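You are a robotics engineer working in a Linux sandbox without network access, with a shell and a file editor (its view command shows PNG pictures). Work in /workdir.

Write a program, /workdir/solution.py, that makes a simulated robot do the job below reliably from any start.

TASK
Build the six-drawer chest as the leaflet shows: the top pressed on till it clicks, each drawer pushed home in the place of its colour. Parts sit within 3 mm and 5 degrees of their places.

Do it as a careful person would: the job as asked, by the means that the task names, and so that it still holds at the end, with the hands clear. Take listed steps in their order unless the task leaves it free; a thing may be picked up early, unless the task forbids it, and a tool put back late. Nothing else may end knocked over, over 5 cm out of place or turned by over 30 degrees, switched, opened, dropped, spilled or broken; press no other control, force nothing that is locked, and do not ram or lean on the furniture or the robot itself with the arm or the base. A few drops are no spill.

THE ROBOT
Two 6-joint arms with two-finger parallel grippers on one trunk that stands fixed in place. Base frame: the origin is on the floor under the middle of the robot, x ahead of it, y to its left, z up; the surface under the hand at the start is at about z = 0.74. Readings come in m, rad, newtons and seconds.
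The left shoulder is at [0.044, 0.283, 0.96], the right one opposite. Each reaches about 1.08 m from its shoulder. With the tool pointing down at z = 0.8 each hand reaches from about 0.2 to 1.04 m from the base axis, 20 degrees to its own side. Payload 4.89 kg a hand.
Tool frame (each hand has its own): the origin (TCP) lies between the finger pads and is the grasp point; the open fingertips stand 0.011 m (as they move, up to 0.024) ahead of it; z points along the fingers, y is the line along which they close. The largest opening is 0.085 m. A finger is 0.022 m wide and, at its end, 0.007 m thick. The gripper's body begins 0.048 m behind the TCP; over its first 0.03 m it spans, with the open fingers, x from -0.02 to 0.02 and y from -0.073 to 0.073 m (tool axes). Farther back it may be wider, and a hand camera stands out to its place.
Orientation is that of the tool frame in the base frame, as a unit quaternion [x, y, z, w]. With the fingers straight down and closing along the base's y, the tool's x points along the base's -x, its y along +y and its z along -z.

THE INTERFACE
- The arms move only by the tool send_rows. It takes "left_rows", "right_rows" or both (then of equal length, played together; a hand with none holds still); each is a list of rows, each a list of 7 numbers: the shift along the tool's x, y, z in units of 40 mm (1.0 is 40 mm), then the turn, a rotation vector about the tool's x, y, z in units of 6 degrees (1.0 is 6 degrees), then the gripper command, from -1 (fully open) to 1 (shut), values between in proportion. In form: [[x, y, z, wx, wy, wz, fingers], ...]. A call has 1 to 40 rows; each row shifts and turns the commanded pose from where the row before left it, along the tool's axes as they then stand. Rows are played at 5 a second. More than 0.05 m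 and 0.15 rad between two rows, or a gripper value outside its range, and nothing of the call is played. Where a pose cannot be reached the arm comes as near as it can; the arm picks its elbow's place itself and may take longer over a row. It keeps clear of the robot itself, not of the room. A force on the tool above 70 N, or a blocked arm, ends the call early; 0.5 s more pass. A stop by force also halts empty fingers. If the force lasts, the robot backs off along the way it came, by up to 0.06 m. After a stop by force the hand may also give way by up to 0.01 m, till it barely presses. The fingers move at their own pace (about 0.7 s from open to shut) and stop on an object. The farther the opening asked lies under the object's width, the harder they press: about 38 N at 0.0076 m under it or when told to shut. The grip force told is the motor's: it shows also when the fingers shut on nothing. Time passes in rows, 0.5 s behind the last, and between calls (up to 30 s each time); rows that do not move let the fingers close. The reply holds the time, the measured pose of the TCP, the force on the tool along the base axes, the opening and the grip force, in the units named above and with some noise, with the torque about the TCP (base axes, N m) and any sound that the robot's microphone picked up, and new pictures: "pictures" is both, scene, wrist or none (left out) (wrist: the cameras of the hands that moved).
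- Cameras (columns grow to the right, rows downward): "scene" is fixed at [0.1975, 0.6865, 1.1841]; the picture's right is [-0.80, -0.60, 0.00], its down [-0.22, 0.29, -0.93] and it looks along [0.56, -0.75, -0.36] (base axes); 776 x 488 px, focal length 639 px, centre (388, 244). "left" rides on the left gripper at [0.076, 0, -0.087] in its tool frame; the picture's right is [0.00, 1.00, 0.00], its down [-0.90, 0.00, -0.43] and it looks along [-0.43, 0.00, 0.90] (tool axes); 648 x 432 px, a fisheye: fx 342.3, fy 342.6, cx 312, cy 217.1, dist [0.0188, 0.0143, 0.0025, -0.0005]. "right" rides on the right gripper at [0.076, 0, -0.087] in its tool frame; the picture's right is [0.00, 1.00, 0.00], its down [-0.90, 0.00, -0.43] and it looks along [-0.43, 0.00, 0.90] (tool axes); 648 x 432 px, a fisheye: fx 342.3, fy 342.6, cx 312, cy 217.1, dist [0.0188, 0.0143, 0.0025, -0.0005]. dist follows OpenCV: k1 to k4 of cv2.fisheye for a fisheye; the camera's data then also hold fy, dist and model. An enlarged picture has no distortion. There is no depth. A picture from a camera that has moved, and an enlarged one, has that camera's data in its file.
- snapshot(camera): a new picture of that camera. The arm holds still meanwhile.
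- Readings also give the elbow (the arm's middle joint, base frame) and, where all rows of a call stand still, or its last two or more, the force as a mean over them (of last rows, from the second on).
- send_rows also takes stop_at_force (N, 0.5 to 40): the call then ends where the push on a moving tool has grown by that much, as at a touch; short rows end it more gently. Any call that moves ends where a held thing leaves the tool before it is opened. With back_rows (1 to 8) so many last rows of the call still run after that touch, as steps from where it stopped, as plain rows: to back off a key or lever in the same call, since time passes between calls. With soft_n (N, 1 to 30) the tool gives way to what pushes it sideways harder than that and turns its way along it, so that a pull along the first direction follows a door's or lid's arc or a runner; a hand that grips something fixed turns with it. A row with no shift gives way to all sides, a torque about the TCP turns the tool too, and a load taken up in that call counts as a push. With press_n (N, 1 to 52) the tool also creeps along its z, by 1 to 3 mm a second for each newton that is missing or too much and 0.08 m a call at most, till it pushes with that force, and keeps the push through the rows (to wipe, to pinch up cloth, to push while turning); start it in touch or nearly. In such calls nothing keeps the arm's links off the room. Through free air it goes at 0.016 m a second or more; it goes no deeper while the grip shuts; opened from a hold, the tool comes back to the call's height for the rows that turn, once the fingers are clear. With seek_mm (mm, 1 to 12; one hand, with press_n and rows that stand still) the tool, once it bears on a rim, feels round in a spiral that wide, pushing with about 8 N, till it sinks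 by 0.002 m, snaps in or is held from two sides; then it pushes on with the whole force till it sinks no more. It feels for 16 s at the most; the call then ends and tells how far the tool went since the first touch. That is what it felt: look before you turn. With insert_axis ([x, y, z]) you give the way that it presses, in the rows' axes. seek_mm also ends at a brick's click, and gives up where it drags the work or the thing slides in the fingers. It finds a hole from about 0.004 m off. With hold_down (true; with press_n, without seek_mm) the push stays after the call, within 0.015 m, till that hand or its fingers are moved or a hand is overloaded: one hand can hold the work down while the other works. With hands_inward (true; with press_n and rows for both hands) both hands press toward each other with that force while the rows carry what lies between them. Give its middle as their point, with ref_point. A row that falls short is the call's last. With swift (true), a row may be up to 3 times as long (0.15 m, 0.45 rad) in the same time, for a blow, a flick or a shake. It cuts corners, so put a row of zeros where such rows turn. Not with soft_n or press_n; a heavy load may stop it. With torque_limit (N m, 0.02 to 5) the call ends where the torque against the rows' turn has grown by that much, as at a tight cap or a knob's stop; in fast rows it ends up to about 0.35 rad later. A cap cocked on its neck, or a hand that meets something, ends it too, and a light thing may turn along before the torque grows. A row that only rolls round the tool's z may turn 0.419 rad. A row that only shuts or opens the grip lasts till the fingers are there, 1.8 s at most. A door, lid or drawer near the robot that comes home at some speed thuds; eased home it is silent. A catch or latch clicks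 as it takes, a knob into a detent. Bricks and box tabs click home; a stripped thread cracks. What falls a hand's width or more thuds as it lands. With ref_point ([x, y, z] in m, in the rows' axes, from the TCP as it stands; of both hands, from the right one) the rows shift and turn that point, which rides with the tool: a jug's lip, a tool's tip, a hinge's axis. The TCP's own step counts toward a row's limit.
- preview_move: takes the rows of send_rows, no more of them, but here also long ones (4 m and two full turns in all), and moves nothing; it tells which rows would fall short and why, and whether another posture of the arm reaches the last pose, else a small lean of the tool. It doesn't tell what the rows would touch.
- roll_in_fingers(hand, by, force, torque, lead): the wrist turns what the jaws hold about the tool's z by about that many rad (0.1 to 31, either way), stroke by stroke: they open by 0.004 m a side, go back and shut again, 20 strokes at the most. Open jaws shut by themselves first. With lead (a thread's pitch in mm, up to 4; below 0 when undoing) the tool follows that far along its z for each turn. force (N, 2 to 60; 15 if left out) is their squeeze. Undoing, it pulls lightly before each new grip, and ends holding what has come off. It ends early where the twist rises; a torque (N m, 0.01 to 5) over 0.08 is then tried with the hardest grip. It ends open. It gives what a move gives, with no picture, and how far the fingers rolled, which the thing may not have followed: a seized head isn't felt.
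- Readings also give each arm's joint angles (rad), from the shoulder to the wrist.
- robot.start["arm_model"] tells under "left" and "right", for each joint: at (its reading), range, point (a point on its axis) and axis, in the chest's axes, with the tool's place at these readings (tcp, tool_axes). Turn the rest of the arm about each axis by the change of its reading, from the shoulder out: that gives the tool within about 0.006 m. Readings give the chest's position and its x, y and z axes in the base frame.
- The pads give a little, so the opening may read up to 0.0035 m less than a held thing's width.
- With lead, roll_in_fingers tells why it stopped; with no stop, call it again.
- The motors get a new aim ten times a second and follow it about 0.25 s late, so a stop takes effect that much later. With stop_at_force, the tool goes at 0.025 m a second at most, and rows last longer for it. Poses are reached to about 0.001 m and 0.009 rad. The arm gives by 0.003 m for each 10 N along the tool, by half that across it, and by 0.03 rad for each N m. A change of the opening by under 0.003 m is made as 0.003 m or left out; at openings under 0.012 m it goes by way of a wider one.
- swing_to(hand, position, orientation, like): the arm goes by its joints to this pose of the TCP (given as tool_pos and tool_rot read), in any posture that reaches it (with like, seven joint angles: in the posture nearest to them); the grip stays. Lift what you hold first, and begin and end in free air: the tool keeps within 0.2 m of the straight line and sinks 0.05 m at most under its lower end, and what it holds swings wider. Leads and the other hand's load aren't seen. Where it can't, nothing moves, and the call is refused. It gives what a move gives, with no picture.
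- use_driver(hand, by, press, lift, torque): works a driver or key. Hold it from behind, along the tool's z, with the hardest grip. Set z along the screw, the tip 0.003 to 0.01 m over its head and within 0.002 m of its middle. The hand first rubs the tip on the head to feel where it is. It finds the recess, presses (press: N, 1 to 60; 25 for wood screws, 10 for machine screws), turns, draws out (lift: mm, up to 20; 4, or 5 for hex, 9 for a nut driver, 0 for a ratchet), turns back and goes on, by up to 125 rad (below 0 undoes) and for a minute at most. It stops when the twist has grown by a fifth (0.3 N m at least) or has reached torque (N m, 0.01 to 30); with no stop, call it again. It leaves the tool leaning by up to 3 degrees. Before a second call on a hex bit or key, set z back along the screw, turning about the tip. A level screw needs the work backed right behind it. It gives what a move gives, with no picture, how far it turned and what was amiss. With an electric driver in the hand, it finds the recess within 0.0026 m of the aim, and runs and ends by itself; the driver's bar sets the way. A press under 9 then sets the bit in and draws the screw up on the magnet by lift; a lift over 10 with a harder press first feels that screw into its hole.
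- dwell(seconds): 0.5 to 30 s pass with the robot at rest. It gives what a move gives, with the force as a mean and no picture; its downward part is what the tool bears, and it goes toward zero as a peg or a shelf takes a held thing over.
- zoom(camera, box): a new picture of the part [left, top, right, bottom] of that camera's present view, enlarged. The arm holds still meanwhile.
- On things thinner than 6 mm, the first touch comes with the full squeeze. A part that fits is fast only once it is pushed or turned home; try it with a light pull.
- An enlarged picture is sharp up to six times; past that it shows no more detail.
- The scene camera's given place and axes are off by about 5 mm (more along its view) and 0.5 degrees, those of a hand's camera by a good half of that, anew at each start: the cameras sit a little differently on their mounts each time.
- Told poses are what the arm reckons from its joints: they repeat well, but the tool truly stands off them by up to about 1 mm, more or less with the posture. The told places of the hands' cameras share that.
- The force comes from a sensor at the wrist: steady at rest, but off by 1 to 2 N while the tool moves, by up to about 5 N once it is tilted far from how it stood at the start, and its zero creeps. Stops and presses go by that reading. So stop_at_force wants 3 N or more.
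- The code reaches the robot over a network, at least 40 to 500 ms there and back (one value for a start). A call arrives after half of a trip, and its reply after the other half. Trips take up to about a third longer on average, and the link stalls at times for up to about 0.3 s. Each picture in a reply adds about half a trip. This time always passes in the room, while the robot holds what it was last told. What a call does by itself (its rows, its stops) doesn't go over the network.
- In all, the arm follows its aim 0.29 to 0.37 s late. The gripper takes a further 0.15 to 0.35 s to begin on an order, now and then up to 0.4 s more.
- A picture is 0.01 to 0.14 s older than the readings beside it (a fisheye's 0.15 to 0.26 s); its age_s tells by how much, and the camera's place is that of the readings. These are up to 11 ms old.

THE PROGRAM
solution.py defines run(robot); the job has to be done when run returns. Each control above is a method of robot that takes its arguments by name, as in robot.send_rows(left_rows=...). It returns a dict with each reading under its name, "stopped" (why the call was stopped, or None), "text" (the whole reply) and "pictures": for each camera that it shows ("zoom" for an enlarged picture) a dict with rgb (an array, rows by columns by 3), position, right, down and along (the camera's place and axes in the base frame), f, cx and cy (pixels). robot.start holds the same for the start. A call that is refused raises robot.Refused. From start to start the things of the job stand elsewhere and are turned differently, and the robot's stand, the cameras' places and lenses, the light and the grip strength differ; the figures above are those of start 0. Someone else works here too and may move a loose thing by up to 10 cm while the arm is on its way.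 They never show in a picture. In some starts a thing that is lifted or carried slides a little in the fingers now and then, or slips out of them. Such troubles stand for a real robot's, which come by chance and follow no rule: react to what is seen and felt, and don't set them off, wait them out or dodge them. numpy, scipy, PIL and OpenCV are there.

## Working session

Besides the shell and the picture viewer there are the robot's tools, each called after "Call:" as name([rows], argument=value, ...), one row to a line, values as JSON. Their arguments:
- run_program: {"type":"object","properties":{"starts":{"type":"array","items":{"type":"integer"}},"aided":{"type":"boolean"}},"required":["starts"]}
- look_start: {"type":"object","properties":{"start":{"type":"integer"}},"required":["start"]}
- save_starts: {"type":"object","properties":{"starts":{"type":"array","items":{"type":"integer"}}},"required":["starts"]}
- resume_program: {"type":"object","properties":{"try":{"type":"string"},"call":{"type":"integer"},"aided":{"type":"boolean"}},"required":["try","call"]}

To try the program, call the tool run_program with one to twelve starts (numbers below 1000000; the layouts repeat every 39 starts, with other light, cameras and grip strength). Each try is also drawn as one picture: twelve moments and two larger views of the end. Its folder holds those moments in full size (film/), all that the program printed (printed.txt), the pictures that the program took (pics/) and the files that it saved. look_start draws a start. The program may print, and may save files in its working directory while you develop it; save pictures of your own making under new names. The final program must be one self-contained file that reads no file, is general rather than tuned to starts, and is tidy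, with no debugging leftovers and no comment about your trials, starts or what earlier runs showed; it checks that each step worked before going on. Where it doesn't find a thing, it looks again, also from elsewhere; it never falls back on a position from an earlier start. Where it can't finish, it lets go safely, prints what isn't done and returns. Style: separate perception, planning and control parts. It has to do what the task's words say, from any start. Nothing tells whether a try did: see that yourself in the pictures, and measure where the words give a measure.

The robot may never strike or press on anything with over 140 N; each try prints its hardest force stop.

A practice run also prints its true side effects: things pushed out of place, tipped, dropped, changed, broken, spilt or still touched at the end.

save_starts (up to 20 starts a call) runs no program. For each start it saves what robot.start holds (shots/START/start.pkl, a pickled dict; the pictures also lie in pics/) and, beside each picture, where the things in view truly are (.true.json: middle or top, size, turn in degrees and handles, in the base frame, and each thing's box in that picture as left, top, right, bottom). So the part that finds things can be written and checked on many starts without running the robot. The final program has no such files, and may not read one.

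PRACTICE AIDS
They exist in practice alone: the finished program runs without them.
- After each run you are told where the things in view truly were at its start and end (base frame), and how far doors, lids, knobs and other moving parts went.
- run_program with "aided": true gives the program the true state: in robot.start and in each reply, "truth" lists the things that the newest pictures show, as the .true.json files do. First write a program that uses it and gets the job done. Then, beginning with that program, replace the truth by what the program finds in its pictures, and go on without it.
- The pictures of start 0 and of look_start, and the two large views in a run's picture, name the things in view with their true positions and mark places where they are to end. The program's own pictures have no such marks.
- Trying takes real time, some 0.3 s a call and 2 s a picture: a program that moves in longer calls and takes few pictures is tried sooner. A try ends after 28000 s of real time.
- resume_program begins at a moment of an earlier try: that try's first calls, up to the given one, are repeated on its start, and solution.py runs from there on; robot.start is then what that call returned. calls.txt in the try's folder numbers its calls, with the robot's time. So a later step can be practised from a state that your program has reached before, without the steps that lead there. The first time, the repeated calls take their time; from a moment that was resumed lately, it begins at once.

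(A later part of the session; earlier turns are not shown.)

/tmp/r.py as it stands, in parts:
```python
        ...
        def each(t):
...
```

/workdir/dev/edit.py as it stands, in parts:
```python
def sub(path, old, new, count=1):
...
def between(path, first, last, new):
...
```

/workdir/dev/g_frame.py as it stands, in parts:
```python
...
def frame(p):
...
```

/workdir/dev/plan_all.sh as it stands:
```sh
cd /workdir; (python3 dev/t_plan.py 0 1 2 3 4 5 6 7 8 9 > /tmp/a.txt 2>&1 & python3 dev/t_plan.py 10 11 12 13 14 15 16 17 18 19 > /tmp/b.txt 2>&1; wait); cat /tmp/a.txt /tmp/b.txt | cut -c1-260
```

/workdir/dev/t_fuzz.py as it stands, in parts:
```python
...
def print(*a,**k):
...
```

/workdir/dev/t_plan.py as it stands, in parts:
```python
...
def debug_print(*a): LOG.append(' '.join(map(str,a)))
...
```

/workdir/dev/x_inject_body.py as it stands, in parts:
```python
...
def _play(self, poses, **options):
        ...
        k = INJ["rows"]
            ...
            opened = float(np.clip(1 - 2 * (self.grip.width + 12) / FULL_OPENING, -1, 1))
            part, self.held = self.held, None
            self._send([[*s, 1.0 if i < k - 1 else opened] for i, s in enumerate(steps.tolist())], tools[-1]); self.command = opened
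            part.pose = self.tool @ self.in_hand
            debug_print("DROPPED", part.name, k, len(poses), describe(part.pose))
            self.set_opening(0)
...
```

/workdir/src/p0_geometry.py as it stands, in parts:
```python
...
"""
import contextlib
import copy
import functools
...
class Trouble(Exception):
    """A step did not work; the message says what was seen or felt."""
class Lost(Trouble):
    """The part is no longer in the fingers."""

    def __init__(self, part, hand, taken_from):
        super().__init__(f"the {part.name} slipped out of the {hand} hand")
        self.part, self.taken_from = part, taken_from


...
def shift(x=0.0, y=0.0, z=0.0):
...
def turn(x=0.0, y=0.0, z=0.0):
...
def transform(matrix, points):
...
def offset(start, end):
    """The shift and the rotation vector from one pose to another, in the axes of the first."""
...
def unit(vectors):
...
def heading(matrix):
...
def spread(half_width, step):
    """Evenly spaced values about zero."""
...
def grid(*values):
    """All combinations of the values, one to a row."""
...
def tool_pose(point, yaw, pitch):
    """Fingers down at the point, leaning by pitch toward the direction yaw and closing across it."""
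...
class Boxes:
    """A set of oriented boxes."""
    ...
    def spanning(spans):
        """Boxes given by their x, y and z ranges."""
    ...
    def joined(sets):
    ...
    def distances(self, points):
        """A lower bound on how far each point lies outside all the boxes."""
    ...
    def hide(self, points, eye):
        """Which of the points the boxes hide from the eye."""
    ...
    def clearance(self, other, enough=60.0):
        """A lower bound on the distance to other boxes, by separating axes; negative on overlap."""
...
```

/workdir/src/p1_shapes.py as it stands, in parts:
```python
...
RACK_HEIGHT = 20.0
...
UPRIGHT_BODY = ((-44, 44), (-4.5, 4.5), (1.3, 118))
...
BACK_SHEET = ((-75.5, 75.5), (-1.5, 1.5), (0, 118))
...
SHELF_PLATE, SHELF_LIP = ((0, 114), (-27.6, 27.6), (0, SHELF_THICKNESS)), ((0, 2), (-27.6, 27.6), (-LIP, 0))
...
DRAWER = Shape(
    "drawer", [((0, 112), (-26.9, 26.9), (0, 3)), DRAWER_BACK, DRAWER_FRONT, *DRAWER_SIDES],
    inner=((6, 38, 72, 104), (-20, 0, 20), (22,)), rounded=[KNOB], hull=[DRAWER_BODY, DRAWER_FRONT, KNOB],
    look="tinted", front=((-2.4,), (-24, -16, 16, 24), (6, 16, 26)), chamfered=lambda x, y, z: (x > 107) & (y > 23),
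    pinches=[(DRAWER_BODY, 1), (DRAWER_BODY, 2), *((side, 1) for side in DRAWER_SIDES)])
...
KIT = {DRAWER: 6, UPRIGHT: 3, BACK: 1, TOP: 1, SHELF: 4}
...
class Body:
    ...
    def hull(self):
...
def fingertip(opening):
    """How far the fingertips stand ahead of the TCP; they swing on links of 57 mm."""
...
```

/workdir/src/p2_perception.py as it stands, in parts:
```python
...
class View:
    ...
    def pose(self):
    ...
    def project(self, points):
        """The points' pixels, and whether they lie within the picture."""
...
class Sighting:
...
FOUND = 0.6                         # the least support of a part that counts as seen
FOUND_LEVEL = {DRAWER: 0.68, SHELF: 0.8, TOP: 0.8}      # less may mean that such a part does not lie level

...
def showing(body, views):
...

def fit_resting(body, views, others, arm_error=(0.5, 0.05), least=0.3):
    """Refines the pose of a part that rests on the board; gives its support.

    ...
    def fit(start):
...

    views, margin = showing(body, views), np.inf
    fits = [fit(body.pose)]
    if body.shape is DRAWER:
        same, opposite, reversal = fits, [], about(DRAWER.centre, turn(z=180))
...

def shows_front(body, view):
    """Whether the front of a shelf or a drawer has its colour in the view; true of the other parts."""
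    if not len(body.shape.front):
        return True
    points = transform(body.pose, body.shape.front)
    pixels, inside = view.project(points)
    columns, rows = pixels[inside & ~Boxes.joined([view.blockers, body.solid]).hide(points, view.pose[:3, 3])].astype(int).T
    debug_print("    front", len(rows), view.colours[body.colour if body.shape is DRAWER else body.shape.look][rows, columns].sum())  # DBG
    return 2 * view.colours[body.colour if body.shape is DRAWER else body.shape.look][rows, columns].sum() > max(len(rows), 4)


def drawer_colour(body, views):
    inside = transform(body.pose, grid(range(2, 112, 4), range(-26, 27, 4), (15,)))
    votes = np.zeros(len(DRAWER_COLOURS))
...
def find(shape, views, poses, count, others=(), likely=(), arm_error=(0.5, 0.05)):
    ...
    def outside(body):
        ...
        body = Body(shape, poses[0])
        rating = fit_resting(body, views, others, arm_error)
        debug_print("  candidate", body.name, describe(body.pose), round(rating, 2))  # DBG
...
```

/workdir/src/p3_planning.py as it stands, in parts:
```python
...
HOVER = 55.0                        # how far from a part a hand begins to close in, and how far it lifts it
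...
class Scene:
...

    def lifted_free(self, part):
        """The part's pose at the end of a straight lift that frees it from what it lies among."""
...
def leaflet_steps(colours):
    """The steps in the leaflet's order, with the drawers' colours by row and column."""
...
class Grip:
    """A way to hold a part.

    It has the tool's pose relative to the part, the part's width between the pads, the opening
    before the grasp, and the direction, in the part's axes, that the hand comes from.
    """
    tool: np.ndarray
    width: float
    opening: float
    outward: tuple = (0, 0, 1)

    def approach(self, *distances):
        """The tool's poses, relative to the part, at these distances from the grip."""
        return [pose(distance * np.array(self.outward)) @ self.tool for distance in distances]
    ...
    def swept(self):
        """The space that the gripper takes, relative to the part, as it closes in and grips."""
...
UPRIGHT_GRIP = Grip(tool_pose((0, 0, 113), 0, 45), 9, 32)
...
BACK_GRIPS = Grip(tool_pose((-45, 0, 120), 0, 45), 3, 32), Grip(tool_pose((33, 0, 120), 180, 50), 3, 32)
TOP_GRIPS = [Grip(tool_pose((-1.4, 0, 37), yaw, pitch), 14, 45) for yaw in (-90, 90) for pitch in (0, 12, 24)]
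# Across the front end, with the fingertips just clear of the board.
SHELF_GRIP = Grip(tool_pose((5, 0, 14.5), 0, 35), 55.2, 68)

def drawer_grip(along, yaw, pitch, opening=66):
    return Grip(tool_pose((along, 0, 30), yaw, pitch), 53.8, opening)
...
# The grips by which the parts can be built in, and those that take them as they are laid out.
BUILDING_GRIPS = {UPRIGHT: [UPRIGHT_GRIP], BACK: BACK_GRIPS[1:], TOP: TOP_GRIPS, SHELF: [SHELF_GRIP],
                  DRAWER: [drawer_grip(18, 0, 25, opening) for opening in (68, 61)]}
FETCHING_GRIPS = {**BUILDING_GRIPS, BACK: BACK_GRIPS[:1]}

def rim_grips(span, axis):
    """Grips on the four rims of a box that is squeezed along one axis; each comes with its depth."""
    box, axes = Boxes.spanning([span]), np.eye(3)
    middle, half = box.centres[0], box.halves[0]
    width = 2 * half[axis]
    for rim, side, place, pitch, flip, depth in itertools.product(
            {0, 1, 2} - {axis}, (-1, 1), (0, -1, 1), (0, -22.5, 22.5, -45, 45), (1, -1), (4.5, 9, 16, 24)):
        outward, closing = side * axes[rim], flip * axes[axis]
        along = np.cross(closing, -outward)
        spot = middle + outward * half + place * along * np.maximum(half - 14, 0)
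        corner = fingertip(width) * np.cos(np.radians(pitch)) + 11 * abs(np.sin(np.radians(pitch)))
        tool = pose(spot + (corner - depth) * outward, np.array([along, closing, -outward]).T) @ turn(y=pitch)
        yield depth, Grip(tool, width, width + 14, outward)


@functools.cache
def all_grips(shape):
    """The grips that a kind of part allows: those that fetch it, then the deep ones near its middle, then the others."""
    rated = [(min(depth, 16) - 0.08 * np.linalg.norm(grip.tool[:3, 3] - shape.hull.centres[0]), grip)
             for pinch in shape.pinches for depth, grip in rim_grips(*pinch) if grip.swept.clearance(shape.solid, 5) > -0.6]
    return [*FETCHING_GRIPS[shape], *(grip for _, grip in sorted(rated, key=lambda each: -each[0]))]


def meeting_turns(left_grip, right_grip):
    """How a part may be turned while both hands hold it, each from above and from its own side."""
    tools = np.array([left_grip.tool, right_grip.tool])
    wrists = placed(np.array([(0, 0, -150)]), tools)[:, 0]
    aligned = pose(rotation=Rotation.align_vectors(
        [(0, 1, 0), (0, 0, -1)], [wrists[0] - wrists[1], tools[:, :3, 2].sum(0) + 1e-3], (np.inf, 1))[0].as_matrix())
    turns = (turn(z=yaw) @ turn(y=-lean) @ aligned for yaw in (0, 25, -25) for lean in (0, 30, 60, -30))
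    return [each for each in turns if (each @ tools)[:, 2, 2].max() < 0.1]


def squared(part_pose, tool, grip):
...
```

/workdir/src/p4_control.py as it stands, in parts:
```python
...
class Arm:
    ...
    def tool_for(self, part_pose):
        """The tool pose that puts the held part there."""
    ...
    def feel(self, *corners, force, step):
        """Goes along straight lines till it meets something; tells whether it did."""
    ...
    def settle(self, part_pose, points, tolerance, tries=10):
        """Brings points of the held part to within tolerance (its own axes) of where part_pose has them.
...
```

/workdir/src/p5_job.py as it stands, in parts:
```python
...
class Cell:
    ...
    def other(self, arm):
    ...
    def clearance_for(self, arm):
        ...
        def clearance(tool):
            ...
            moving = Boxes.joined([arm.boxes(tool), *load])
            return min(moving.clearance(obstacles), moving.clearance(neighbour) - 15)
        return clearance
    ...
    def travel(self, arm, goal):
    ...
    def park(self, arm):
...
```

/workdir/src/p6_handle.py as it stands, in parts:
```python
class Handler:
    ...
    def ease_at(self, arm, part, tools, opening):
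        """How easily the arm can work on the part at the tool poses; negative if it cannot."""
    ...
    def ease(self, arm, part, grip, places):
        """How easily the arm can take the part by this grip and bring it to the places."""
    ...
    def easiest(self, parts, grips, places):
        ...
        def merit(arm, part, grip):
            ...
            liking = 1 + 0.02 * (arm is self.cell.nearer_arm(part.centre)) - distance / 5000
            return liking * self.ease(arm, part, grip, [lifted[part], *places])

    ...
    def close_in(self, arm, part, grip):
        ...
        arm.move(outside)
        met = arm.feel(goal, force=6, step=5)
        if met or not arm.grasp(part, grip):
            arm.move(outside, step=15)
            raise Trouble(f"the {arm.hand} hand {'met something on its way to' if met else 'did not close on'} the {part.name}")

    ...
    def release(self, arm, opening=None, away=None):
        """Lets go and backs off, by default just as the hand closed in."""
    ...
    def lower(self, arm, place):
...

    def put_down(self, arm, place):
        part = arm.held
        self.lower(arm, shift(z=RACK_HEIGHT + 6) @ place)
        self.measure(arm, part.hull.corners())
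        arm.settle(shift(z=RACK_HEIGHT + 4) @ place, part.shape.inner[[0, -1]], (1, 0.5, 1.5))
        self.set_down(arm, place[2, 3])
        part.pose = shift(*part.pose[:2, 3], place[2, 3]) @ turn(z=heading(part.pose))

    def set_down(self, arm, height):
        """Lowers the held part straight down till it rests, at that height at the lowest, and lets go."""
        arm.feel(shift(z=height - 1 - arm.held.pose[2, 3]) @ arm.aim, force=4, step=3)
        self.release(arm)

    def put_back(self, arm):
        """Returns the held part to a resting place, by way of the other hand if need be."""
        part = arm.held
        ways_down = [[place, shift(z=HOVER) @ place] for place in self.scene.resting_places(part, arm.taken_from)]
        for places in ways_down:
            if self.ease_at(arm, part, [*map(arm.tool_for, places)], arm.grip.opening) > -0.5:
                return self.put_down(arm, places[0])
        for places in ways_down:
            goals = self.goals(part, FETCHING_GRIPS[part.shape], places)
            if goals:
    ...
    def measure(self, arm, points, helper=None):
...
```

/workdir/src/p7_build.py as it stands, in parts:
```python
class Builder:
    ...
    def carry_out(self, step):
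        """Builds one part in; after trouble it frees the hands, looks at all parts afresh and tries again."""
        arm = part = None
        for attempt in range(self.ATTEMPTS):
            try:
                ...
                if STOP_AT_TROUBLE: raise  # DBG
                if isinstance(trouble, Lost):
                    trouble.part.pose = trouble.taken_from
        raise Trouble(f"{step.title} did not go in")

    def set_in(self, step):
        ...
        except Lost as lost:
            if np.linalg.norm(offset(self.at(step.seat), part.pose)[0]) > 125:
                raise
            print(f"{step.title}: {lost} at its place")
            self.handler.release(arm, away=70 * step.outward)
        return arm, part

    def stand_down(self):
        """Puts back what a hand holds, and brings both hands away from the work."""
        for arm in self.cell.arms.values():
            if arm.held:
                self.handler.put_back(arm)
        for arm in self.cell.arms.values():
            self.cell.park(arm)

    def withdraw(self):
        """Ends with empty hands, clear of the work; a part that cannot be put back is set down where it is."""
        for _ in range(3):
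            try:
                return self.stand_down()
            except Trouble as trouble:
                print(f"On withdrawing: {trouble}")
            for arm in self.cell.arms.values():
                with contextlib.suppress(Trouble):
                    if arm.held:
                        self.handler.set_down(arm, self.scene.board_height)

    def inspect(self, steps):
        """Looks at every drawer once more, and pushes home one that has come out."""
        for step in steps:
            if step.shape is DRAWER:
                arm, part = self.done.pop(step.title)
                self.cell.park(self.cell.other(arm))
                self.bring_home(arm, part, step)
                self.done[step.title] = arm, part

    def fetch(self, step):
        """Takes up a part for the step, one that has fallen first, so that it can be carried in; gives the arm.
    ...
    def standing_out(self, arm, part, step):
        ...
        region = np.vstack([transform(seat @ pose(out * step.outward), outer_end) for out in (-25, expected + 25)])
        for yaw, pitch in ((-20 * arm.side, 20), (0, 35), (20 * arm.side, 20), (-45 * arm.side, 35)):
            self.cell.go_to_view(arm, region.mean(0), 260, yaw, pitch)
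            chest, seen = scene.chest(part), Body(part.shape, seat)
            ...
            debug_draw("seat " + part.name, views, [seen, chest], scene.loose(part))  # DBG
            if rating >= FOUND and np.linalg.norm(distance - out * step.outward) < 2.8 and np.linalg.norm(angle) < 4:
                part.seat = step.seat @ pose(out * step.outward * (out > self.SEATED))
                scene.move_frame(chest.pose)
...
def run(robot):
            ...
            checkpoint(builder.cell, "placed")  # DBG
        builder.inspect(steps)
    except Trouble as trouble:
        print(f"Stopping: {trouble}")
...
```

```bash
cd /workdir && cat dev/t_plan.py dev/t_fuzz.py dev/edit.py dev/build.py; ls dev
```

```text
"""dry run of the build on true scenes, with a kinematic robot and no pictures"""
exec(open('/workdir/dev/fake.py').read())
import traceback
def debug_reply(*a): pass
def debug_draw(*a): pass
def checkpoint(*a): pass
LOG=[]; STOP_AT_TROUBLE=True
def debug_print(*a): LOG.append(' '.join(map(str,a)))
Handler.still_there=lambda s,a,p: True
Handler.measure=lambda s,*a,**k: True
def so(s,arm,part,step):
    out=0 if part.shape is BACK else float(offset(s.at(step.seat),part.pose)[0]@step.outward)
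    s.cell.go_to_view(arm,part.centre+np.array((-45,0,0))*np.abs(step.outward[0]),260,-20*arm.side,20)
    part.seat=step.seat@pose(out*step.outward*(out>2)); s.scene.move_frame(s.scene.frame.pose); return out
Builder.standing_out=so
Arm.press=lambda s,*a,**k: setattr(s,"clicks",s.clicks+1)
def grasp(self,part,grip):
    self.command=1-2*grip.width/FULL_OPENING; self.set_opening(grip.width); self.grip=grip; self.taken_from=part.pose; self.hold(part); return True
Arm.grasp=grasp
_md=Handler.move_drawer
def md(s,*a):
    p=_md(s,*a); NOTE.append(p and 'moved(%.0f,%.0f)'%tuple((p.centre-s.scene.frame.pose[:3,3])[:2])); return p
Handler.move_drawer=md
_ho=Handler.hand_over
def ho(s,g,goals):
    NOTE.append('%s>'%g.hand[0]); return _ho(s,g,goals)
Handler.hand_over=ho
_dt=detour
def detour(*a,**k):
    r=_dt(*a,**k); NOTE.append('detour%s'%(r and len(r))); return r
def dry(start, change=None):
    global NOTE
    t=time.time(); r=FakeRobot(start); b=Builder(r); cell=b.cell; sc=true_scene(start); NOTE=[]
    if sc.frame is None: sc.frame=Body(FRAME,pose(np.mean([p.pose[:3,3] for p in sc.parts if p.shape is UPRIGHT],0)-(34,222,0)))
    sc.colours=[['yellow','blue'],['blue','red'],['red','yellow']]; sc.surveyed=True; sc.datum=sc.frame.pose
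    sc.leaflet=LEAFLET.at(sc.frame.pose@shift(176,-220,24)); sc.note_homes()
    if change: change(sc)
    cell.scene=b.scene=b.handler.scene=sc
    try:
        for step in leaflet_steps(sc.colours):
            LOG.clear(); b.carry_out(step)
        b.inspect(leaflet_steps(sc.colours)); b.stand_down()
        print(start,len(sc.parts),'ok',round(r.t),'s',round(time.time()-t),NOTE,flush=True); return True
    except Trouble as e:
        print(start,len(sc.parts),'FAIL',step.title,e,NOTE,[l for l in LOG if 'ease' in l][:3],flush=True)
if __name__=='__main__' and 'NO_MAIN' not in globals():
    for start in map(int,sys.argv[1:] or range(20)): dry(start)
"""dry runs of one step whose part lies fallen at random: t_fuzz.py first last [shape]"""
NO_MAIN=1
exec(open('/workdir/dev/t_plan.py').read())
def scene_for(seed, only=None):
    rng=np.random.default_rng(seed); start=int(rng.integers(20)); r=FakeRobot(start); b=Builder(r); sc=true_scene(start)
    if sc.frame is None: sc.frame=Body(FRAME,pose(np.mean([p.pose[:3,3] for p in sc.parts if p.shape is UPRIGHT],0)-(34,222,0)))
    sc.colours=[['yellow','blue'],['blue','red'],['red','yellow']]; sc.surveyed=True; sc.datum=sc.frame.pose
    sc.leaflet=LEAFLET.at(sc.frame.pose@shift(205,-220,24)); sc.note_homes(); b.cell.scene=b.scene=b.handler.scene=sc
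    steps=leaflet_steps(sc.colours); i=int(rng.choice([k for k,s in enumerate(steps) if only is None or s.shape.name.startswith(only)]))
    def nearest(step): return min((p for p in sc.loose() if step.suits(p)),key=lambda p:np.linalg.norm(offset(sc.frame.pose,p.pose)[0]))
    for s in steps[:i]: p=nearest(s); p.seat=s.seat
    sc.move_frame(sc.frame.pose); step=steps[i]; part=nearest(step); O=sc.obstacles(part)
    flat={UPRIGHT:[turn(x=90),turn(x=-90)],BACK:[turn(x=90)],TOP:[turn(),turn(x=180)@turn(y=30),turn(x=180)@turn(y=-30)],SHELF:[turn(y=2.5),turn(x=180)],
          DRAWER:[turn(x=90),turn(x=-90),turn(x=180)@turn(y=-3),turn()]}[part.shape]
    R=flat[rng.integers(len(flat))]; lean=rng.random()<0.4
    if lean: a=rng.uniform(0,2*np.pi); m=rng.uniform(10,70); R=turn(m*np.cos(a),m*np.sin(a))@R
    R=turn(z=rng.uniform(-180,180) if part.shape in (UPRIGHT,BACK) or rng.random()<0.4 else rng.normal(0,25))@R
    w=rng.uniform(0,1); mid=(1-w)*part.centre+w*transform(sc.frame.pose@(step.seat if part.shape not in (SHELF,DRAWER) else step.seat@shift(-134)),part.shape.centre)
    xy=mid[:2]+rng.normal(0,(70 if part.shape is UPRIGHT else 25,30))+((70,0) if part.shape is UPRIGHT else 0)
    for z in np.arange(1100,700,-1.0):
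        P=shift(*xy,z)@R@pose(-part.shape.centre)
        if part.shape.hull.at(P).clearance(O,5)<0.5: break
    part.pose=P
    return b,step,part,start
def trial(seed,only=None):
    global NOTE
    NOTE=[]; LOG.clear(); t=time.time(); b,step,part,start=scene_for(seed,only); sc=b.scene
    if len(sc.parts)<15: return
    info=f"{seed} s{start} {step.title} {describe(inverse(sc.frame.pose)@part.pose@pose(part.shape.centre))}".replace('.00','')
    info=re.sub(r'(\d)\.\d\d',r'\1',info)
    try:
        b.carry_out(step); res='ok' if part.seat is not None else 'OTHER'
    except Trouble as e: res='FAIL '+str(e)
    print(info,res,NOTE,round(time.time()-t),flush=True)
import re,io
_print=print
def print(*a,**k):
    if k.get('flush'): _print(*a,**k)
if __name__=='__main__' and 'NO_FUZZ' not in globals():
    for seed in range(int(sys.argv[1]),int(sys.argv[2])): trial(seed,sys.argv[3] if len(sys.argv)>3 else None)
def sub(path, old, new, count=1):
    path='/workdir/src/'+path if not path.startswith('/') else path
    s=open(path).read(); assert s.count(old)>=1, (path, old[:80]); open(path,'w').write(s.replace(old,new,count))
def between(path, first, last, new):
    path='/workdir/src/'+path if not path.startswith('/') else path
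    s=open(path).read(); a=s.index(first); b=s.index(last,a) if last else len(s); open(path,'w').write(s[:a]+new+s[b:])
"""build.py [final] [state=PATH] [extra=FILE]: assembles solution.py from src/"""
import sys, glob, base64, re
args = dict(a.split('=') if '=' in a else (a, 1) for a in sys.argv[1:])
text = '\n\n'.join(open(f).read().rstrip('\n') + '\n' for f in sorted(glob.glob('/workdir/src/p[0-9]_*.py')))
if 'final' in args:
    text = ''.join(l for l in text.splitlines(True) if not l.rstrip().endswith('# DBG'))
else:
    text += '\n\n' + open('/workdir/src/dbg.py').read()
    if 'state' in args:
        text += '\nSTATE = _pickle.loads(_b64.b64decode(%r))\n' % base64.b64encode(open(args['state'], 'rb').read())
    if 'v' in args: text += '\nVERBOSE[0] = True\n'
    if 'stop' in args: text += '\nSTOP_AT_TROUBLE = True\n'
    if 'extra' in args: text += '\n' + open(args['extra']).read()
compile(text, 'solution.py', 'exec')
open('/workdir/solution.py', 'w').write(text); print(len(text.splitlines()), 'lines')
base.py
build.py
e1.py
e2.py
e3.py
e4.py
e5.py
edit.py
fake.py
fallen_0.pkl
fallen_12.pkl
fallen_13.pkl
fallen_5.pkl
g_frame.py
g_parts.py
g_parts2.py
geofit.py
kin.py
lg.sh
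lib.py
mk_inject.sh
mont.py
plan_all.sh
replay.py
solution_v15.py
src_mid
src_v15
t_corner.py
t_fallen.py
t_fallen2.py
t_fallen3.py
t_first.py
t_front.py
t_fuzz.py
t_plan.py
t_search.py
t_seat.py
tools.py
x_carry.py
x_drag.py
x_drop.py
x_inject_body.py
x_preview.py
x_room.py
x_which.py
```

```bash
cd /workdir && export OMP_NUM_THREADS=1 && cat dev/t_seat.py; grep -c "     #" runs/015_start3/log.txt runs/017_start5/log.txt runs/018_start5/log.txt runs/014_start2/log.txt; (sh dev/plan_all.sh > /tmp/plan_all.txt 2>&1 &)
```

```text
"""t_seat.py RUN...: replays the seat checks with the present model"""
exec(open('/workdir/dev/replay.py').read())
def debug_print(*a): pass
def reseat(sc):
    steps=leaflet_steps(sc.colours)
    for p in sc.built_in():
        p.seat=min((s for s in steps if s.shape is p.shape),key=lambda s:np.linalg.norm(s.seat[:3,3]-p.seat[:3,3])).seat
    sc.move_frame(sc.frame.pose); return {s.title:s for s in steps}
def cases(run,kinds):
    ev=[e for e in events(run) if e['kind']=='seat']
    for i,e in enumerate(ev):
        if not any(k in e['name'] for k in kinds): continue
        sc,cams,st,bodies=load_state(run,e['prev']); steps=reseat(sc); step=steps[e['title']]
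        part=bodies[st['arms'][held_by(st)][3]]
        first=i==0 or ev[i-1]['title']!=e['title']
        yield e,sc,part,step,views_of(run,e,cams),first
if __name__=='__main__':
  for run in sys.argv[1:]:
    for e,sc,part,step,views,first in cases(run,('drawer','shelf')):
        if first: continue
        seat=sc.frame.pose@step.seat
        chest,seen=sc.chest(part),Body(part.shape,seat)
        r=fit_inserted(seen,step.seat,step.outward,[0,*range(0,72,8)],chest,views,sc.loose(part))
        prof=[support(Body(part.shape,chest.pose@step.seat@shift(x,0,0)),views,[chest],least=0.08) for x in (-6,-4,-2,0,2,4,6)]
        print(run[-1],e['title'][4:].ljust(20),'%.2f'%r,describe(inverse(chest.pose@step.seat)@seen.pose),np.round(prof,2),'lum',int(views[0].rgb.mean()))
runs/015_start3/log.txt:3
runs/017_start5/log.txt:4
runs/018_start5/log.txt:8
runs/014_start2/log.txt:401
```

```bash
cd /workdir && export OMP_NUM_THREADS=1 && sed -i "s/for e,sc,part,step,views,first in cases(run,('drawer','shelf')):/for e,sc,part,step,views,first in cases(run,('drawer','shelf')):\n        if not views: continue/" dev/t_front.py && timeout 500 python3 dev/t_front.py 014_start0 014_start1 014_start2 014_start3 014_start4 014_start5 2>&1 | tail -20
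```

```text
014_start0 s9/9 s9/9 s9/9 s9/9 s9/9 s9/9 s9/9 s9/9 y12/12 y12/12 b12/12 b12/12 b12/12 b12/12 r12/12 r12/12 r12/12 r12/12 y12/12 y12/12 y12/12
014_start1 
014_start2 s9/9 s9/9 s9/9 s9/9 s9/9 s9/9 s9/9 s9/9 y12/12 y12/12 b9/12 b12/12 b12/12 b12/12 r12/12 r12/12 r12/12 r12/12 r12/12 y12/12 y12/12
014_start3 s9/9 s9/9 s9/9 s9/9 s9/9 s9/9 s9/9 s9/9 y12/12 y12/12 b11/12 b12/12 b12/12 b12/12
014_start4 
014_start5 
```

```bash
cd /workdir && cat > /tmp/e1.py <<'EOF'
exec(open('/workdir/dev/edit.py').read())
between('p2_perception.py','def shows_front','def drawer_colour','''def shows_front(body, view):
    """Whether the front of a shelf or a drawer has its look in the view; true of the other parts."""
    if not len(body.shape.front):
        return True
    points = transform(body.pose, body.shape.front)
    pixels, inside = view.project(points)
    hidden = Boxes.joined([view.blockers, body.solid]).hide(points, view.pose[:3, 3])
    columns, rows = pixels[inside & ~hidden].astype(int).T
    debug_print("    front", len(rows), view.colours[body.shape.look][rows, columns].sum())  # DBG
    return 2 * view.colours[body.shape.look][rows, columns].sum() > max(len(rows), 4)


''')
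sub('p2_perception.py','''def fit_resting(body, views, others, arm_error=(0.5, 0.05), least=0.3):''','''def fit_resting(body, views, others, arm_error=(0.5, 0.05), least=0.3):''')
sub('p2_perception.py','''    views, margin = showing(body, views), np.inf
    fits = [fit(body.pose)]
''','''    fits, margin = [fit(body.pose)], np.inf
''')
sub('p2_perception.py','''        rating = fit_resting(body, views, others, arm_error)''','''        rating = fit_resting(body, showing(body, views), others, arm_error)''')
sub('p7_build.py','''        for yaw, pitch in ((-20 * arm.side, 20), (0, 35), (20 * arm.side, 20), (-45 * arm.side, 35)):
''','''        self.cell.park(self.cell.other(arm))
        for yaw, pitch in ((-20 * arm.side, 20), (0, 35), (20 * arm.side, 20), (-45 * arm.side, 35)):
''')
sub('p7_build.py','''            if rating >= FOUND and np.linalg.norm(distance - out * step.outward) < 2.8 and np.linalg.norm(angle) < 4:
''','''            in_line = np.linalg.norm(distance - out * step.outward) < 2.8 and np.linalg.norm(angle) < 4
            if rating >= FOUND and in_line and shows_front(seen, views[0]):
''')
sub('p7_build.py','''        arm = part = None
        for attempt''','''        arm, part = self.done.pop(step.title, (None, None))
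        for attempt''')
sub('p7_build.py','''        """Builds one part in; after trouble it frees the hands, looks at all parts afresh and tries again."""''',
'''        """Builds one part in, or checks one that was built in before.

        After trouble it frees the hands, looks at all parts afresh and tries again.
        """''')
between('p7_build.py','    def inspect(self','    def fetch(self','')
sub('p7_build.py','''        for step in steps:
            if step.title in builder.done: continue  # DBG
''','''        # Work on one drawer may shift another, so they are all gone over a second time.
        for step in steps + [step for step in steps if step.shape is DRAWER]:
            if step.title in builder.done and len(builder.done) < 15: continue  # DBG
''')
sub('p7_build.py','''        builder.inspect(steps)
''','')
sub('/workdir/dev/t_plan.py','''        b.inspect(leaflet_steps(sc.colours)); b.stand_down()''','''        [b.carry_out(s) for s in leaflet_steps(sc.colours)[9:]]; b.stand_down()''')
EOF
sleep 100; cat /tmp/plan_all.txt; grep -h "seat " runs/015_start*/log.txt | awk '{for(i=1;i<=NF;i++) if($i ~ /^\(/){print $(i-2), $(i-1); break}}' | sort | awk '{a[$1]=a[$1]" "$2} END{for(k in a) print k, substr(a[k],1,150)}'
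```

```text
0 15 ok 771 s 17 ['l>', 'moved(-157,-10)', 'moved(-157,-10)']
1 15 ok 801 s 13 ['l>', 'moved(-157,-10)', 'moved(-157,-10)']
2 15 ok 801 s 14 ['l>', 'moved(-157,-10)', 'moved(-157,-10)', 'moved(-158,-8)']
3 15 ok 758 s 11 ['l>', 'moved(-157,-10)']
4 15 ok 776 s 12 ['l>', 'moved(-157,-10)', 'moved(-157,-10)']
5 15 ok 820 s 16 ['l>', 'detour3', 'moved(-157,-10)', 'moved(-157,-10)', 'moved(-157,-10)']
6 15 ok 784 s 16 ['l>', 'detour2', 'detour5', 'moved(-157,-10)', 'moved(-157,-10)']
7 15 ok 808 s 14 ['l>', 'moved(-157,-10)', 'moved(-157,-10)', 'moved(-157,-10)']
8 15 ok 815 s 13 ['l>', 'moved(-157,-10)', 'moved(-157,-10)', 'moved(-158,-12)']
9 15 ok 777 s 12 ['l>', 'moved(-157,-10)', 'moved(-157,-10)']
10 15 ok 763 s 16 ['l>', 'detour2', 'moved(-157,-10)']
11 15 ok 763 s 12 ['l>', 'moved(-157,-10)']
12 15 ok 777 s 13 ['l>', 'moved(-157,-10)', 'moved(-157,-10)']
13 15 ok 762 s 13 ['l>', 'detour3', 'detour5', 'moved(-157,-10)']
14 15 ok 798 s 12 ['l>', 'moved(-157,-10)', 'moved(-157,-10)']
15 15 ok 826 s 14 ['l>', 'moved(-157,-10)', 'moved(-158,-12)', 'moved(-157,-10)']
16 15 ok 773 s 11 ['l>', 'moved(-157,-10)']
17 15 ok 794 s 12 ['l>', 'moved(-157,-10)', 'moved(-157,-10)']
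18 15 ok 765 s 12 ['l>', 'detour2', 'moved(-157,-10)']
19 15 ok 842 s 15 ['l>', 'moved(-157,-10)', 'moved(-157,-10)', 'moved(-157,-10)', 'moved(-157,-10)']
shelf  0.86 0.88 0.88 0.91 0.92 0.93 0.94 0.95 0.95 0.96 0.97 0.97 0.97 0.97 0.98 0.98 0.98 0.98 0.98 0.98 0.98 0.98 0.98 0.98 0.98 0.98 0.99 0.99 0.99 0.99
upright  0.93 0.94 0.95 0.95 0.95 0.95 0.95 0.95 0.95 0.95 0.96 0.96 0.96 0.96 0.96 0.96 0.96 0.96 0.97 0.97 0.97 0.97 0.97 0.97 0.97 0.97 0.97 0.97 0.97 0.98
sheet  0.97 0.98 0.99 0.99 0.99 0.99 0.99 0.99 1.0 1.0 1.0 1.0 1.0 1.0
drawer  0.88 0.88 0.89 0.9 0.9 0.91 0.91 0.92 0.92 0.92 0.92 0.92 0.93 0.93 0.93 0.93 0.93 0.94 0.94 0.94 0.94 0.94 0.94 0.95 0.95 0.95 0.95 0.95 0.95 0.95 0
top  0.81 0.82 0.82 0.82 0.83 0.83 0.84 0.84 0.85 0.86 0.86 0.86 0.86 0.87 0.87 0.87 0.87 0.87 0.88 0.88 0.88 0.88 0.88 0.88 0.88 0.88 0.88 0.88 0.88 0.89
```

```bash
cd /workdir && export OMP_NUM_THREADS=1 && python3 /tmp/e1.py && cat > /tmp/e2.py <<'EOF'
exec(open('/workdir/dev/edit.py').read())
sub('p7_build.py','''            if rating >= FOUND and in_line''','''            if rating >= FOUND_IN_PLACE and in_line''')
sub('p2_perception.py','''FOUND_LEVEL = {''','''FOUND_IN_PLACE = 0.7                # the chest's own edges lend some support to a part that is not there
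FOUND_LEVEL = {''')
# shallow shelf grip
sub('p3_planning.py','''    It has the tool's pose relative to the part, the part's width between the pads, the opening
    before the grasp, and the direction, in the part's axes, that the hand comes from.
''','''    It has the tool's pose relative to the part, the part's width between the pads, the opening
    before the grasp, the direction, in the part's axes, that the hand comes from, and a merit
    that is less than 1 where other grips hold better.
''')
sub('p3_planning.py','''    outward: tuple = (0, 0, 1)

''','''    outward: tuple = (0, 0, 1)
    merit: float = 1.0

''')
between('p3_planning.py','# Across the front end, with','def drawer_grip(','''# Across the front end, with the fingertips just clear of the board: for a shelf on its riser, and for one beside it.
SHELF_GRIPS = [Grip(tool_pose((5, 0, z), 0, 35), 55.2, opening, merit=merit)
               for z, opening, merit in ((14.5, 68, 1.0), (20, 68, 0.1), (20, 62, 0.1))]


''')
sub('p3_planning.py','SHELF: [SHELF_GRIP],','SHELF: SHELF_GRIPS,')
sub('p6_handle.py','''            return liking * self.ease(''','''            return liking * grip.merit * self.ease(''')
between('p3_planning.py','def rim_grips','def meeting_turns','''def rim_grips(span, axis):
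    """Grips on the four rims of a box that is squeezed along one axis; each comes with its depth."""
    box, axes = Boxes.spanning([span]), np.eye(3)
    middle, half = box.centres[0], box.halves[0]
    width = 2 * half[axis]
    for rim, side, (end, inset), pitch, flip, depth in itertools.product(
            {0, 1, 2} - {axis}, (-1, 1), ((0, 0), (-1, 14), (1, 14), (-1, 3), (1, 3)),
            (0, -22.5, 22.5, -45, 45, -60, 60), (1, -1), (4.5, 9, 16, 24)):
        outward, closing = side * axes[rim], flip * axes[axis]
        along = np.cross(closing, -outward)
        spot = middle + outward * half + end * along * np.maximum(half - inset, 0)
        corner = fingertip(width) * np.cos(np.radians(pitch)) + 11 * abs(np.sin(np.radians(pitch)))
        tool = pose(spot + (corner - depth) * outward, np.array([along, closing, -outward]).T) @ turn(y=pitch)
        yield Grip(tool, width, width + 14, outward)


def pad_cover(grip, span):
    """How many square millimetres of a pad lie on a box."""
    tip = fingertip(grip.width)
    pad = transform(grip.tool, grid(spread(10.5, 1), (0,), tip - np.arange(0.5, 30)))
    return (Boxes.spanning([span]).distances(pad) < 0).sum()


@functools.cache
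def all_grips(shape):
    """The grips that a kind of part allows: those that fetch it, then the firm ones near its middle, then the others."""
    rated = [(min(np.sqrt(cover), 18) - 0.08 * np.linalg.norm(grip.tool[:3, 3] - shape.hull.centres[0]), grip)
             for span, axis in shape.pinches for grip in rim_grips(span, axis)
             if (cover := pad_cover(grip, span)) > 18 and grip.swept.clearance(shape.solid, 5) > -0.6]
    return [*FETCHING_GRIPS[shape], *(grip for _, grip in sorted(rated, key=lambda each: -each[0]))]


''')
EOF
cp -r src dev/src_v16; python3 - <<'EOF'
exec(open('/workdir/dev/lib.py').read())
import time
for s in KIT:
    t=time.time(); g=all_grips(s); print(s.name,len(g),round(time.time()-t,1))
EOF
python3 /tmp/e2.py; python3 - <<'EOF'
exec(open('/workdir/dev/lib.py').read())
import time
for s in KIT:
    t=time.time(); g=all_grips(s); print(s.name,len(g),round(time.time()-t,1))
    for sp,ax in s.pinches:
        c=[pad_cover(g,sp) for g in rim_grips(sp,ax)]; print('   ',ax,np.percentile(c,[0,10,25,50,75,100]))
print([pad_cover(g,SHELF_PLATE) for g in SHELF_GRIPS],[pad_cover(g,BACK_SHEET) for g in BACK_GRIPS],pad_cover(UPRIGHT_GRIP,UPRIGHT_BODY))
EOF
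```

```text
drawer 830 1.2
upright 493 0.7
back sheet 473 0.3
top 742 0.5
shelf 887 0.9
drawer 1379 4.7
    1 [  0.  15.  52. 117. 268. 523.]
    2 [  0.  15.  42. 108. 280. 523.]
    1 [  0.  15.  42. 108. 268. 523.]
    1 [  0.  15.  42. 108. 268. 523.]
upright 905 2.4
    1 [  0.  15.  36. 108. 280. 523.]
    2 [  0.   14.6  31.  115.  256.  499. ]
back sheet 873 1.1
    1 [  0.  15.  42. 108. 280. 523.]
top 1342 2.0
    0 [  0.     0.9   20.    81.   155.75 311.  ]
    2 [  0.  15.  42. 108. 280. 523.]
shelf 1399 2.8
    1 [ 0.    5.   14.   40.5  55.75 99.  ]
    2 [  0.  15.  42. 108. 280. 523.]
    0 [  0.     0.    18.25  56.5   87.   151.  ]
[np.int64(60), np.int64(26), np.int64(26)] [np.int64(459), np.int64(447)] 594
```

```bash
cd /workdir && export OMP_NUM_THREADS=1 && cat > /tmp/e3.py <<'EOF'
exec(open('/workdir/dev/edit.py').read())
sub('p3_planning.py','pad_cover(grip, span)) > 18','pad_cover(grip, span)) > 12')
sub('p0_geometry.py','''    """The part is no longer in the fingers."""

    def __init__(self, part, hand, taken_from):
        super().__init__(f"the {part.name} slipped out of the {hand} hand")
        self.part, self.taken_from = part, taken_from
''','''    """A part is no longer in the fingers."""

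    def __init__(self, name, hand, last_pose):
        super().__init__(f"the {name} slipped out of the {hand} hand")
        self.last_pose = last_pose
''')
sub('p4_control.py','''                part, self.held = self.held, None
                raise Lost(part, self.hand, self.taken_from)
''','''                part, self.held = self.held, None
                part.pose = self.taken_from
                raise Lost(part.name, self.hand, self.tool @ self.in_hand)
''')
sub('p7_build.py','''                if isinstance(trouble, Lost):
                    trouble.part.pose = trouble.taken_from
''','')
sub('p7_build.py','''offset(self.at(step.seat), part.pose)[0]) > 125:
                raise
            print(f"{step.title}: {lost} at its place")
''','''offset(self.at(step.seat), lost.last_pose)[0]) > 125:
                raise
            print(f"{step.title}: {lost} at its place")
            part.pose = lost.last_pose
''')
between('p7_build.py','    def stand_down','    def fetch(','''    def stand_down(self):
        """Puts down what a hand holds, and brings both hands away from the work."""
        arms = self.cell.arms.values()
        for arm in arms:
            if arm.held:
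                try:
                    self.handler.put_back(arm)
                except Trouble as trouble:
                    print(f"On putting a part back: {trouble}")
        for arm in arms:
            if arm.held:
                self.handler.lay_down(arm)
        for arm in arms:
            self.cell.park(arm)

    def withdraw(self):
        """Ends with empty hands, clear of the work; a hand that cannot put its part down lets go where it is."""
        for attempt in range(3):
            try:
                for arm in self.cell.arms.values():
                    if arm.held and attempt == 2:
                        self.handler.release(arm)
                return self.stand_down()
            except Trouble as trouble:
                print(f"On withdrawing: {trouble}")

''')
sub('p0_geometry.py','import contextlib\n','')
sub('p6_handle.py','''        met = arm.feel(goal, force=6, step=5)
        if met or''','''        met = arm.feel(goal, force=6, step=5)
        if met and np.linalg.norm(offset(arm.tool, goal)[0]) < 3:
            met = arm.feel(pose(1.5 * unit(outside[:3, 3] - goal[:3, 3])) @ arm.aim, force=6, step=1)
        if met or''')
between('p6_handle.py','    def put_down','    def put_back','''    def put_down(self, arm, place):
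        """Sets the held part on a place where it rests level."""
        part = arm.held
        self.lower(arm, shift(z=RACK_HEIGHT + 6) @ place)
        self.measure(arm, part.hull.corners())
        arm.settle(shift(z=RACK_HEIGHT + 4) @ place, part.shape.inner[[0, -1]], (1, 0.5, 1.5))
        arm.feel(shift(z=place[2, 3] - 1 - part.pose[2, 3]) @ arm.aim, force=4, step=3)
        self.release(arm)
        part.pose = shift(*part.pose[:2, 3], place[2, 3]) @ turn(z=heading(part.pose))

    def lay_down(self, arm):
        """Sets the held part on a free spot of the board, as flat as the hand can bring it there."""
        part = arm.held
        for place in self.scene.laying_places(part, arm.in_hand):
            tools = [arm.tool_for(shift(z=z) @ place) for z in (0, HOVER)]
            if self.ease_at(arm, part, tools, arm.grip.opening) > 0:
                self.cell.travel(arm, tools[1])
                arm.feel(shift(z=-2) @ tools[0], force=4, step=3)
                return self.release(arm)
        raise Trouble(f"there is no room to lay the {part.name} down")

''')
sub('p3_planning.py','''    def lifted_free(self, part):''','''    def laying_places(self, part, in_hand):
        """Yields poses in which a held part touches the board well clear of all else, the flattest first."""
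        stances = [tool_pose((0, 0, 0), yaw, pitch) @ turn(x=lean) @ in_hand
                   for yaw, pitch, lean in grid(spread(90, 45), (0, 25, -25, 50), (0, 30, -30))]
        spots = transform(self.frame.pose, grid((-150, -90, -30), sorted(spread(350, 50), key=abs), (0,)))
        obstacles = self.obstacles(part)
        for stance in sorted(stances, key=lambda each: np.ptp(part.shape.hull.at(each).corners()[:, 2])):
            corners = part.shape.hull.at(stance).corners()
            for spot in spots:
                place = pose(spot - (*corners.mean(0)[:2], corners[:, 2].min())) @ stance
                if part.shape.hull.at(shift(z=11) @ place).clearance(obstacles, 11) > 10:
                    yield place

    def lifted_free(self, part):''')
EOF
python3 /tmp/e3.py; python3 dev/build.py; head -20 dev/lib.py; cat dev/x_inject_body.py dev/x_which.py
```

```text
2389 lines
"""offline access to the program's parts"""
import glob, json, sys, pickle, time
for _f in sorted(glob.glob('/workdir/src/p[0-9]_*.py'))+['/workdir/src/dbg.py']:
    exec(compile(open(_f).read(), _f, 'exec'))
np.set_printoptions(precision=2, suppress=True, linewidth=160)
class FakeCam:
    def __init__(s, c=None):
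        s.mount_error = np.eye(4) if c is None else pose(np.array(c[:3])*1000) @ turn(*np.degrees(c[3:]))
ON_TOOL = pose((76,0,-87), Rotation.from_matrix(np.array([[0,1,0],[-.9026,0,-.4305],[-.4305,0,.9026]]).T).as_matrix())
def loadv(path, cam, gap=85):
    d = json.load(open(path.replace('.png', '.json'))); d['rgb'] = cv2.imread(path)[:, :, ::-1].copy()
    v = View(d, cam, None); v.tool = v.told @ inverse(ON_TOOL); v.blockers = gripper_boxes(gap).at(v.tool); return v
def tile(ims, cols, out='/tmp/m.png', size=None):
    if size: ims=[cv2.resize(i,(size,size*i.shape[0]//i.shape[1]),interpolation=cv2.INTER_AREA) for i in ims]
    h=max(i.shape[0] for i in ims); w=max(i.shape[1] for i in ims)
    ims=[cv2.copyMakeBorder(i,0,h-i.shape[0]+3,0,w-i.shape[1]+3,cv2.BORDER_CONSTANT) for i in ims]
    while len(ims)%cols: ims.append(ims[0]*0)
    cv2.imwrite(out,np.vstack([np.hstack(ims[i:i+cols]) for i in range(0,len(ims),cols)]))
def debug_print(*a): print(*a)
def zooms(run): return sorted(glob.glob(f'/workdir/runs/{run}/pics/*_zoom.png'))
INJ = dict(rows=None, count={}, plan={}, rng=None)
_grasp, _play0, _run0 = Arm.grasp, Arm._play, run
def grasp(self, part, grip):
    ok = _grasp(self, part, grip); name = part.shape.name
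    if ok:
        n = INJ["count"][name] = INJ["count"].get(name, 0) + 1
        INJ["rows"] = int(INJ["rng"].integers(*ROWS[name])) if n in INJ["plan"].get(name, ()) else None
    return ok
def _play(self, poses, **options):
    if self.held and INJ["rows"] is not None and not options:
        k = INJ["rows"]
        if k < min(len(poses), 36):
            INJ["rows"] = None; tools = [self.aim, *poses, poses[-1], poses[-1], poses[-1]][:k + 5]
            steps = np.array([np.concatenate(offset(*p)) for p in zip(tools, tools[1:])]) / (40, 40, 40, 6, 6, 6)
            opened = float(np.clip(1 - 2 * (self.grip.width + 12) / FULL_OPENING, -1, 1))
            part, self.held = self.held, None
            self._send([[*s, 1.0 if i < k - 1 else opened] for i, s in enumerate(steps.tolist())], tools[-1]); self.command = opened
            part.pose = self.tool @ self.in_hand
            debug_print("DROPPED", part.name, k, len(poses), describe(part.pose))
            self.set_opening(0)
            raise Lost(part, self.hand, self.taken_from)
        INJ["rows"] = max(k - len(poses), 1)
    return _play0(self, poses, **options)
Arm.grasp, Arm._play = grasp, _play
ROWS = {"upright": (8, 22), "back sheet": (9, 34), "top": (8, 21), "shelf": (8, 17), "drawer": (8, 24)}
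def run(robot):
    s = which(robot) if not STATE else -1
    INJ["rng"] = np.random.default_rng(SEED + s); INJ["plan"] = PLANS.get(s, {}); debug_print("PLAN", s, INJ["plan"])
    _run0(robot)
WHICH = {0: [0.509, 0.234, 1.116], 1: [0.6, 0.24, 1.063], 2: [0.512, 0.228, 1.079], 3: [0.515, 0.22, 1.045], 4: [0.683, 0.292, 1.047], 5: [0.636, 0.274, 1.016], 6: [0.6, 0.342, 1.067], 7: [0.521, 0.207, 1.063], 8: [0.515, 0.223, 1.068], 9: [0.615, 0.349, 1.107], 10: [0.557, 0.271, 1.05], 11: [0.522, 0.204, 1.118], 12: [0.664, 0.284, 1.066], 13: [0.548, 0.301, 1.024], 14: [0.621, 0.263, 1.027], 15: [0.598, 0.246, 1.095], 16: [0.553, 0.091, 1.027], 17: [0.521, 0.207, 1.118], 18: [0.531, 0.178, 1.061], 19: [0.397, 0.593, 1.045]}
def which(robot): return min(WHICH, key=lambda s: np.linalg.norm(np.subtract(WHICH[s], robot.start["left_tool_pos"])))
```

```bash
cd /workdir && export OMP_NUM_THREADS=1 && python3 - <<'EOF'
exec(open('/workdir/dev/edit.py').read())
sub('/workdir/dev/x_inject_body.py','''            raise Lost(part, self.hand, self.taken_from)''','''            last, part.pose = part.pose, self.taken_from
            raise Lost(part.name, self.hand, last)''')
EOF
(timeout 560 python3 dev/t_fuzz.py 0 60 shelf > /tmp/f1.txt 2>&1 & timeout 560 python3 dev/t_fuzz.py 100 160 drawer > /tmp/f2.txt 2>&1; wait); for f in /tmp/f1.txt /tmp/f2.txt; do grep -c " ok " $f; grep -v " ok " $f | cut -c1-220; done
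```

```text
60
53
100 s15 the top right drawer (-120 -18 147 | 157 14 27) FAIL the right arm has no free way to [673. -52. 969.] ['l>', 'detourNone'] 36
106 s10 the top right drawer (-102 -210 29 | -157 11 -70) FAIL the left arm has no free way to [673.  52. 969.] ['r>', 'detourNone'] 29
109 s11 the middle right drawer (-4 -123 30 | -90 0 35) FAIL the right arm has no free way to [651. -43. 959.] ['r>', 'detourNone', 'detourNone'] 96
115 s12 the top left drawer (-114 -329 30 | 90 0 0) FAIL the left arm has no free way to [712.  51. 982.] ['r>', 'detourNone'] 23
130 s14 the middle left drawer (-70 -165 59 | -140 26 -9) FAIL the right arm has no free way to [665. -19. 981.] ['r>', 'detourNone', 'detourNone'] 51
136 s19 the bottom left drawer (-104 -125 57 | 127 40 -54) FAIL the left arm has no free way to [662.  51. 982.] ['r>', 'detourNone'] 27
139 s8 the middle left drawer (-56 -293 54 | 64 24 112) FAIL the left arm has no free way to [712.  51. 982.] ['r>', 'detourNone'] 24
```

```bash
cd /workdir && export OMP_NUM_THREADS=1 && sed -i 's/moving.clearance(neighbour) - 15)/moving.clearance(neighbour) - 12)/' src/p5_job.py && (timeout 560 sh -c 'for s in 100 106 109 115 130 136 139; do python3 dev/t_fuzz.py $s $((s+1)) drawer; done; python3 dev/t_fuzz.py 200 225 top' > /tmp/f1.txt 2>&1 & timeout 560 python3 dev/t_fuzz.py 300 350 upright > /tmp/f2.txt 2>&1; wait); for f in /tmp/f1.txt /tmp/f2.txt; do grep -c " ok " $f; grep -v " ok " $f | cut -c1-220; done
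```

```text
12
100 s15 the top right drawer (-120 -18 147 | 157 14 27) FAIL the right arm has no free way to [673. -52. 969.] ['l>', 'detourNone'] 33
106 s10 the top right drawer (-102 -210 29 | -157 11 -70) FAIL the left arm has no free way to [673.  52. 969.] ['r>', 'detourNone'] 33
109 s11 the middle right drawer (-4 -123 30 | -90 0 35) FAIL the right arm has no free way to [651. -43. 959.] ['r>', 'detourNone', 'detourNone'] 97
115 s12 the top left drawer (-114 -329 30 | 90 0 0) FAIL the left arm has no free way to [712.  51. 982.] ['r>', 'detourNone'] 28
130 s14 the middle left drawer (-70 -165 59 | -140 26 -9) FAIL the right arm has no free way to [665. -19. 981.] ['r>', 'detourNone', 'detourNone'] 60
136 s19 the bottom left drawer (-104 -125 57 | 127 40 -54) FAIL the left arm has no free way to [662.  51. 982.] ['r>', 'detourNone'] 33
139 s8 the middle left drawer (-56 -293 54 | 64 24 112) FAIL the left arm has no free way to [712.  51. 982.] ['r>', 'detourNone'] 30
205 s10 the top (-55 3 165 | -170 10 1) FAIL the left arm has no free way to [ 669.   45. 1034.] ['l>', 'detourNone', 'detourNone'] 64
206 s10 the top (-68 -1 193 | -147 25 4) FAIL the left arm has no free way to [ 669.   45. 1034.] ['l>', 'detourNone', 'detourNone'] 57
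208 s17 the top (-25 22 159 | 180 30 17) FAIL the left arm has no free way to [619.  45. 984.] ['l>', 'detourNone', 'detourNone'] 74
37
302 s16 the left upright (218 284 -3 | -90 0 20) FAIL no hand can take the part where it lies and bring it to its place [] 9
303 s8 the right upright (188 -55 167 | -90 0 -81) OTHER [] 9
306 s16 the right upright (86 -67 90 | 147 -45 99) FAIL the left arm has no free way to [ 811. -236. 1015.] ['r>', 'detourNone', 'detourNone'] 48
310 s2 the middle upright (168 179 9 | 90 -0 66) OTHER [] 9
317 s4 the left upright (200 301 -3 | -90 -0 111) FAIL no hand can take the part where it lies and bring it to its place [] 8
322 s1 the right upright (140 97 35 | 86 44 -113) OTHER [] 10
324 s9 the right upright (237 48 -3 | 90 0 -67) OTHER [] 7
327 s7 the middle upright (12 96 25 | -90 0 -128) OTHER [] 13
330 s10 the left upright (117 76 4 | 90 0 -80) FAIL no hand can take the part where it lies and bring it to its place [] 10
338 s10 the left upright (83 147 24 | -90 -0 37) FAIL no hand can take the part where it lies and bring it to its place [] 11
344 s3 the left upright (146 53 4 | 90 0 -49) FAIL no hand can take the part where it lies and bring it to its place [] 8
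346 s10 the right upright (146 3 86 | -67 18 -35) OTHER [] 12
349 s15 the middle upright (103 42 12 | 90 0 -92) OTHER [] 10
```

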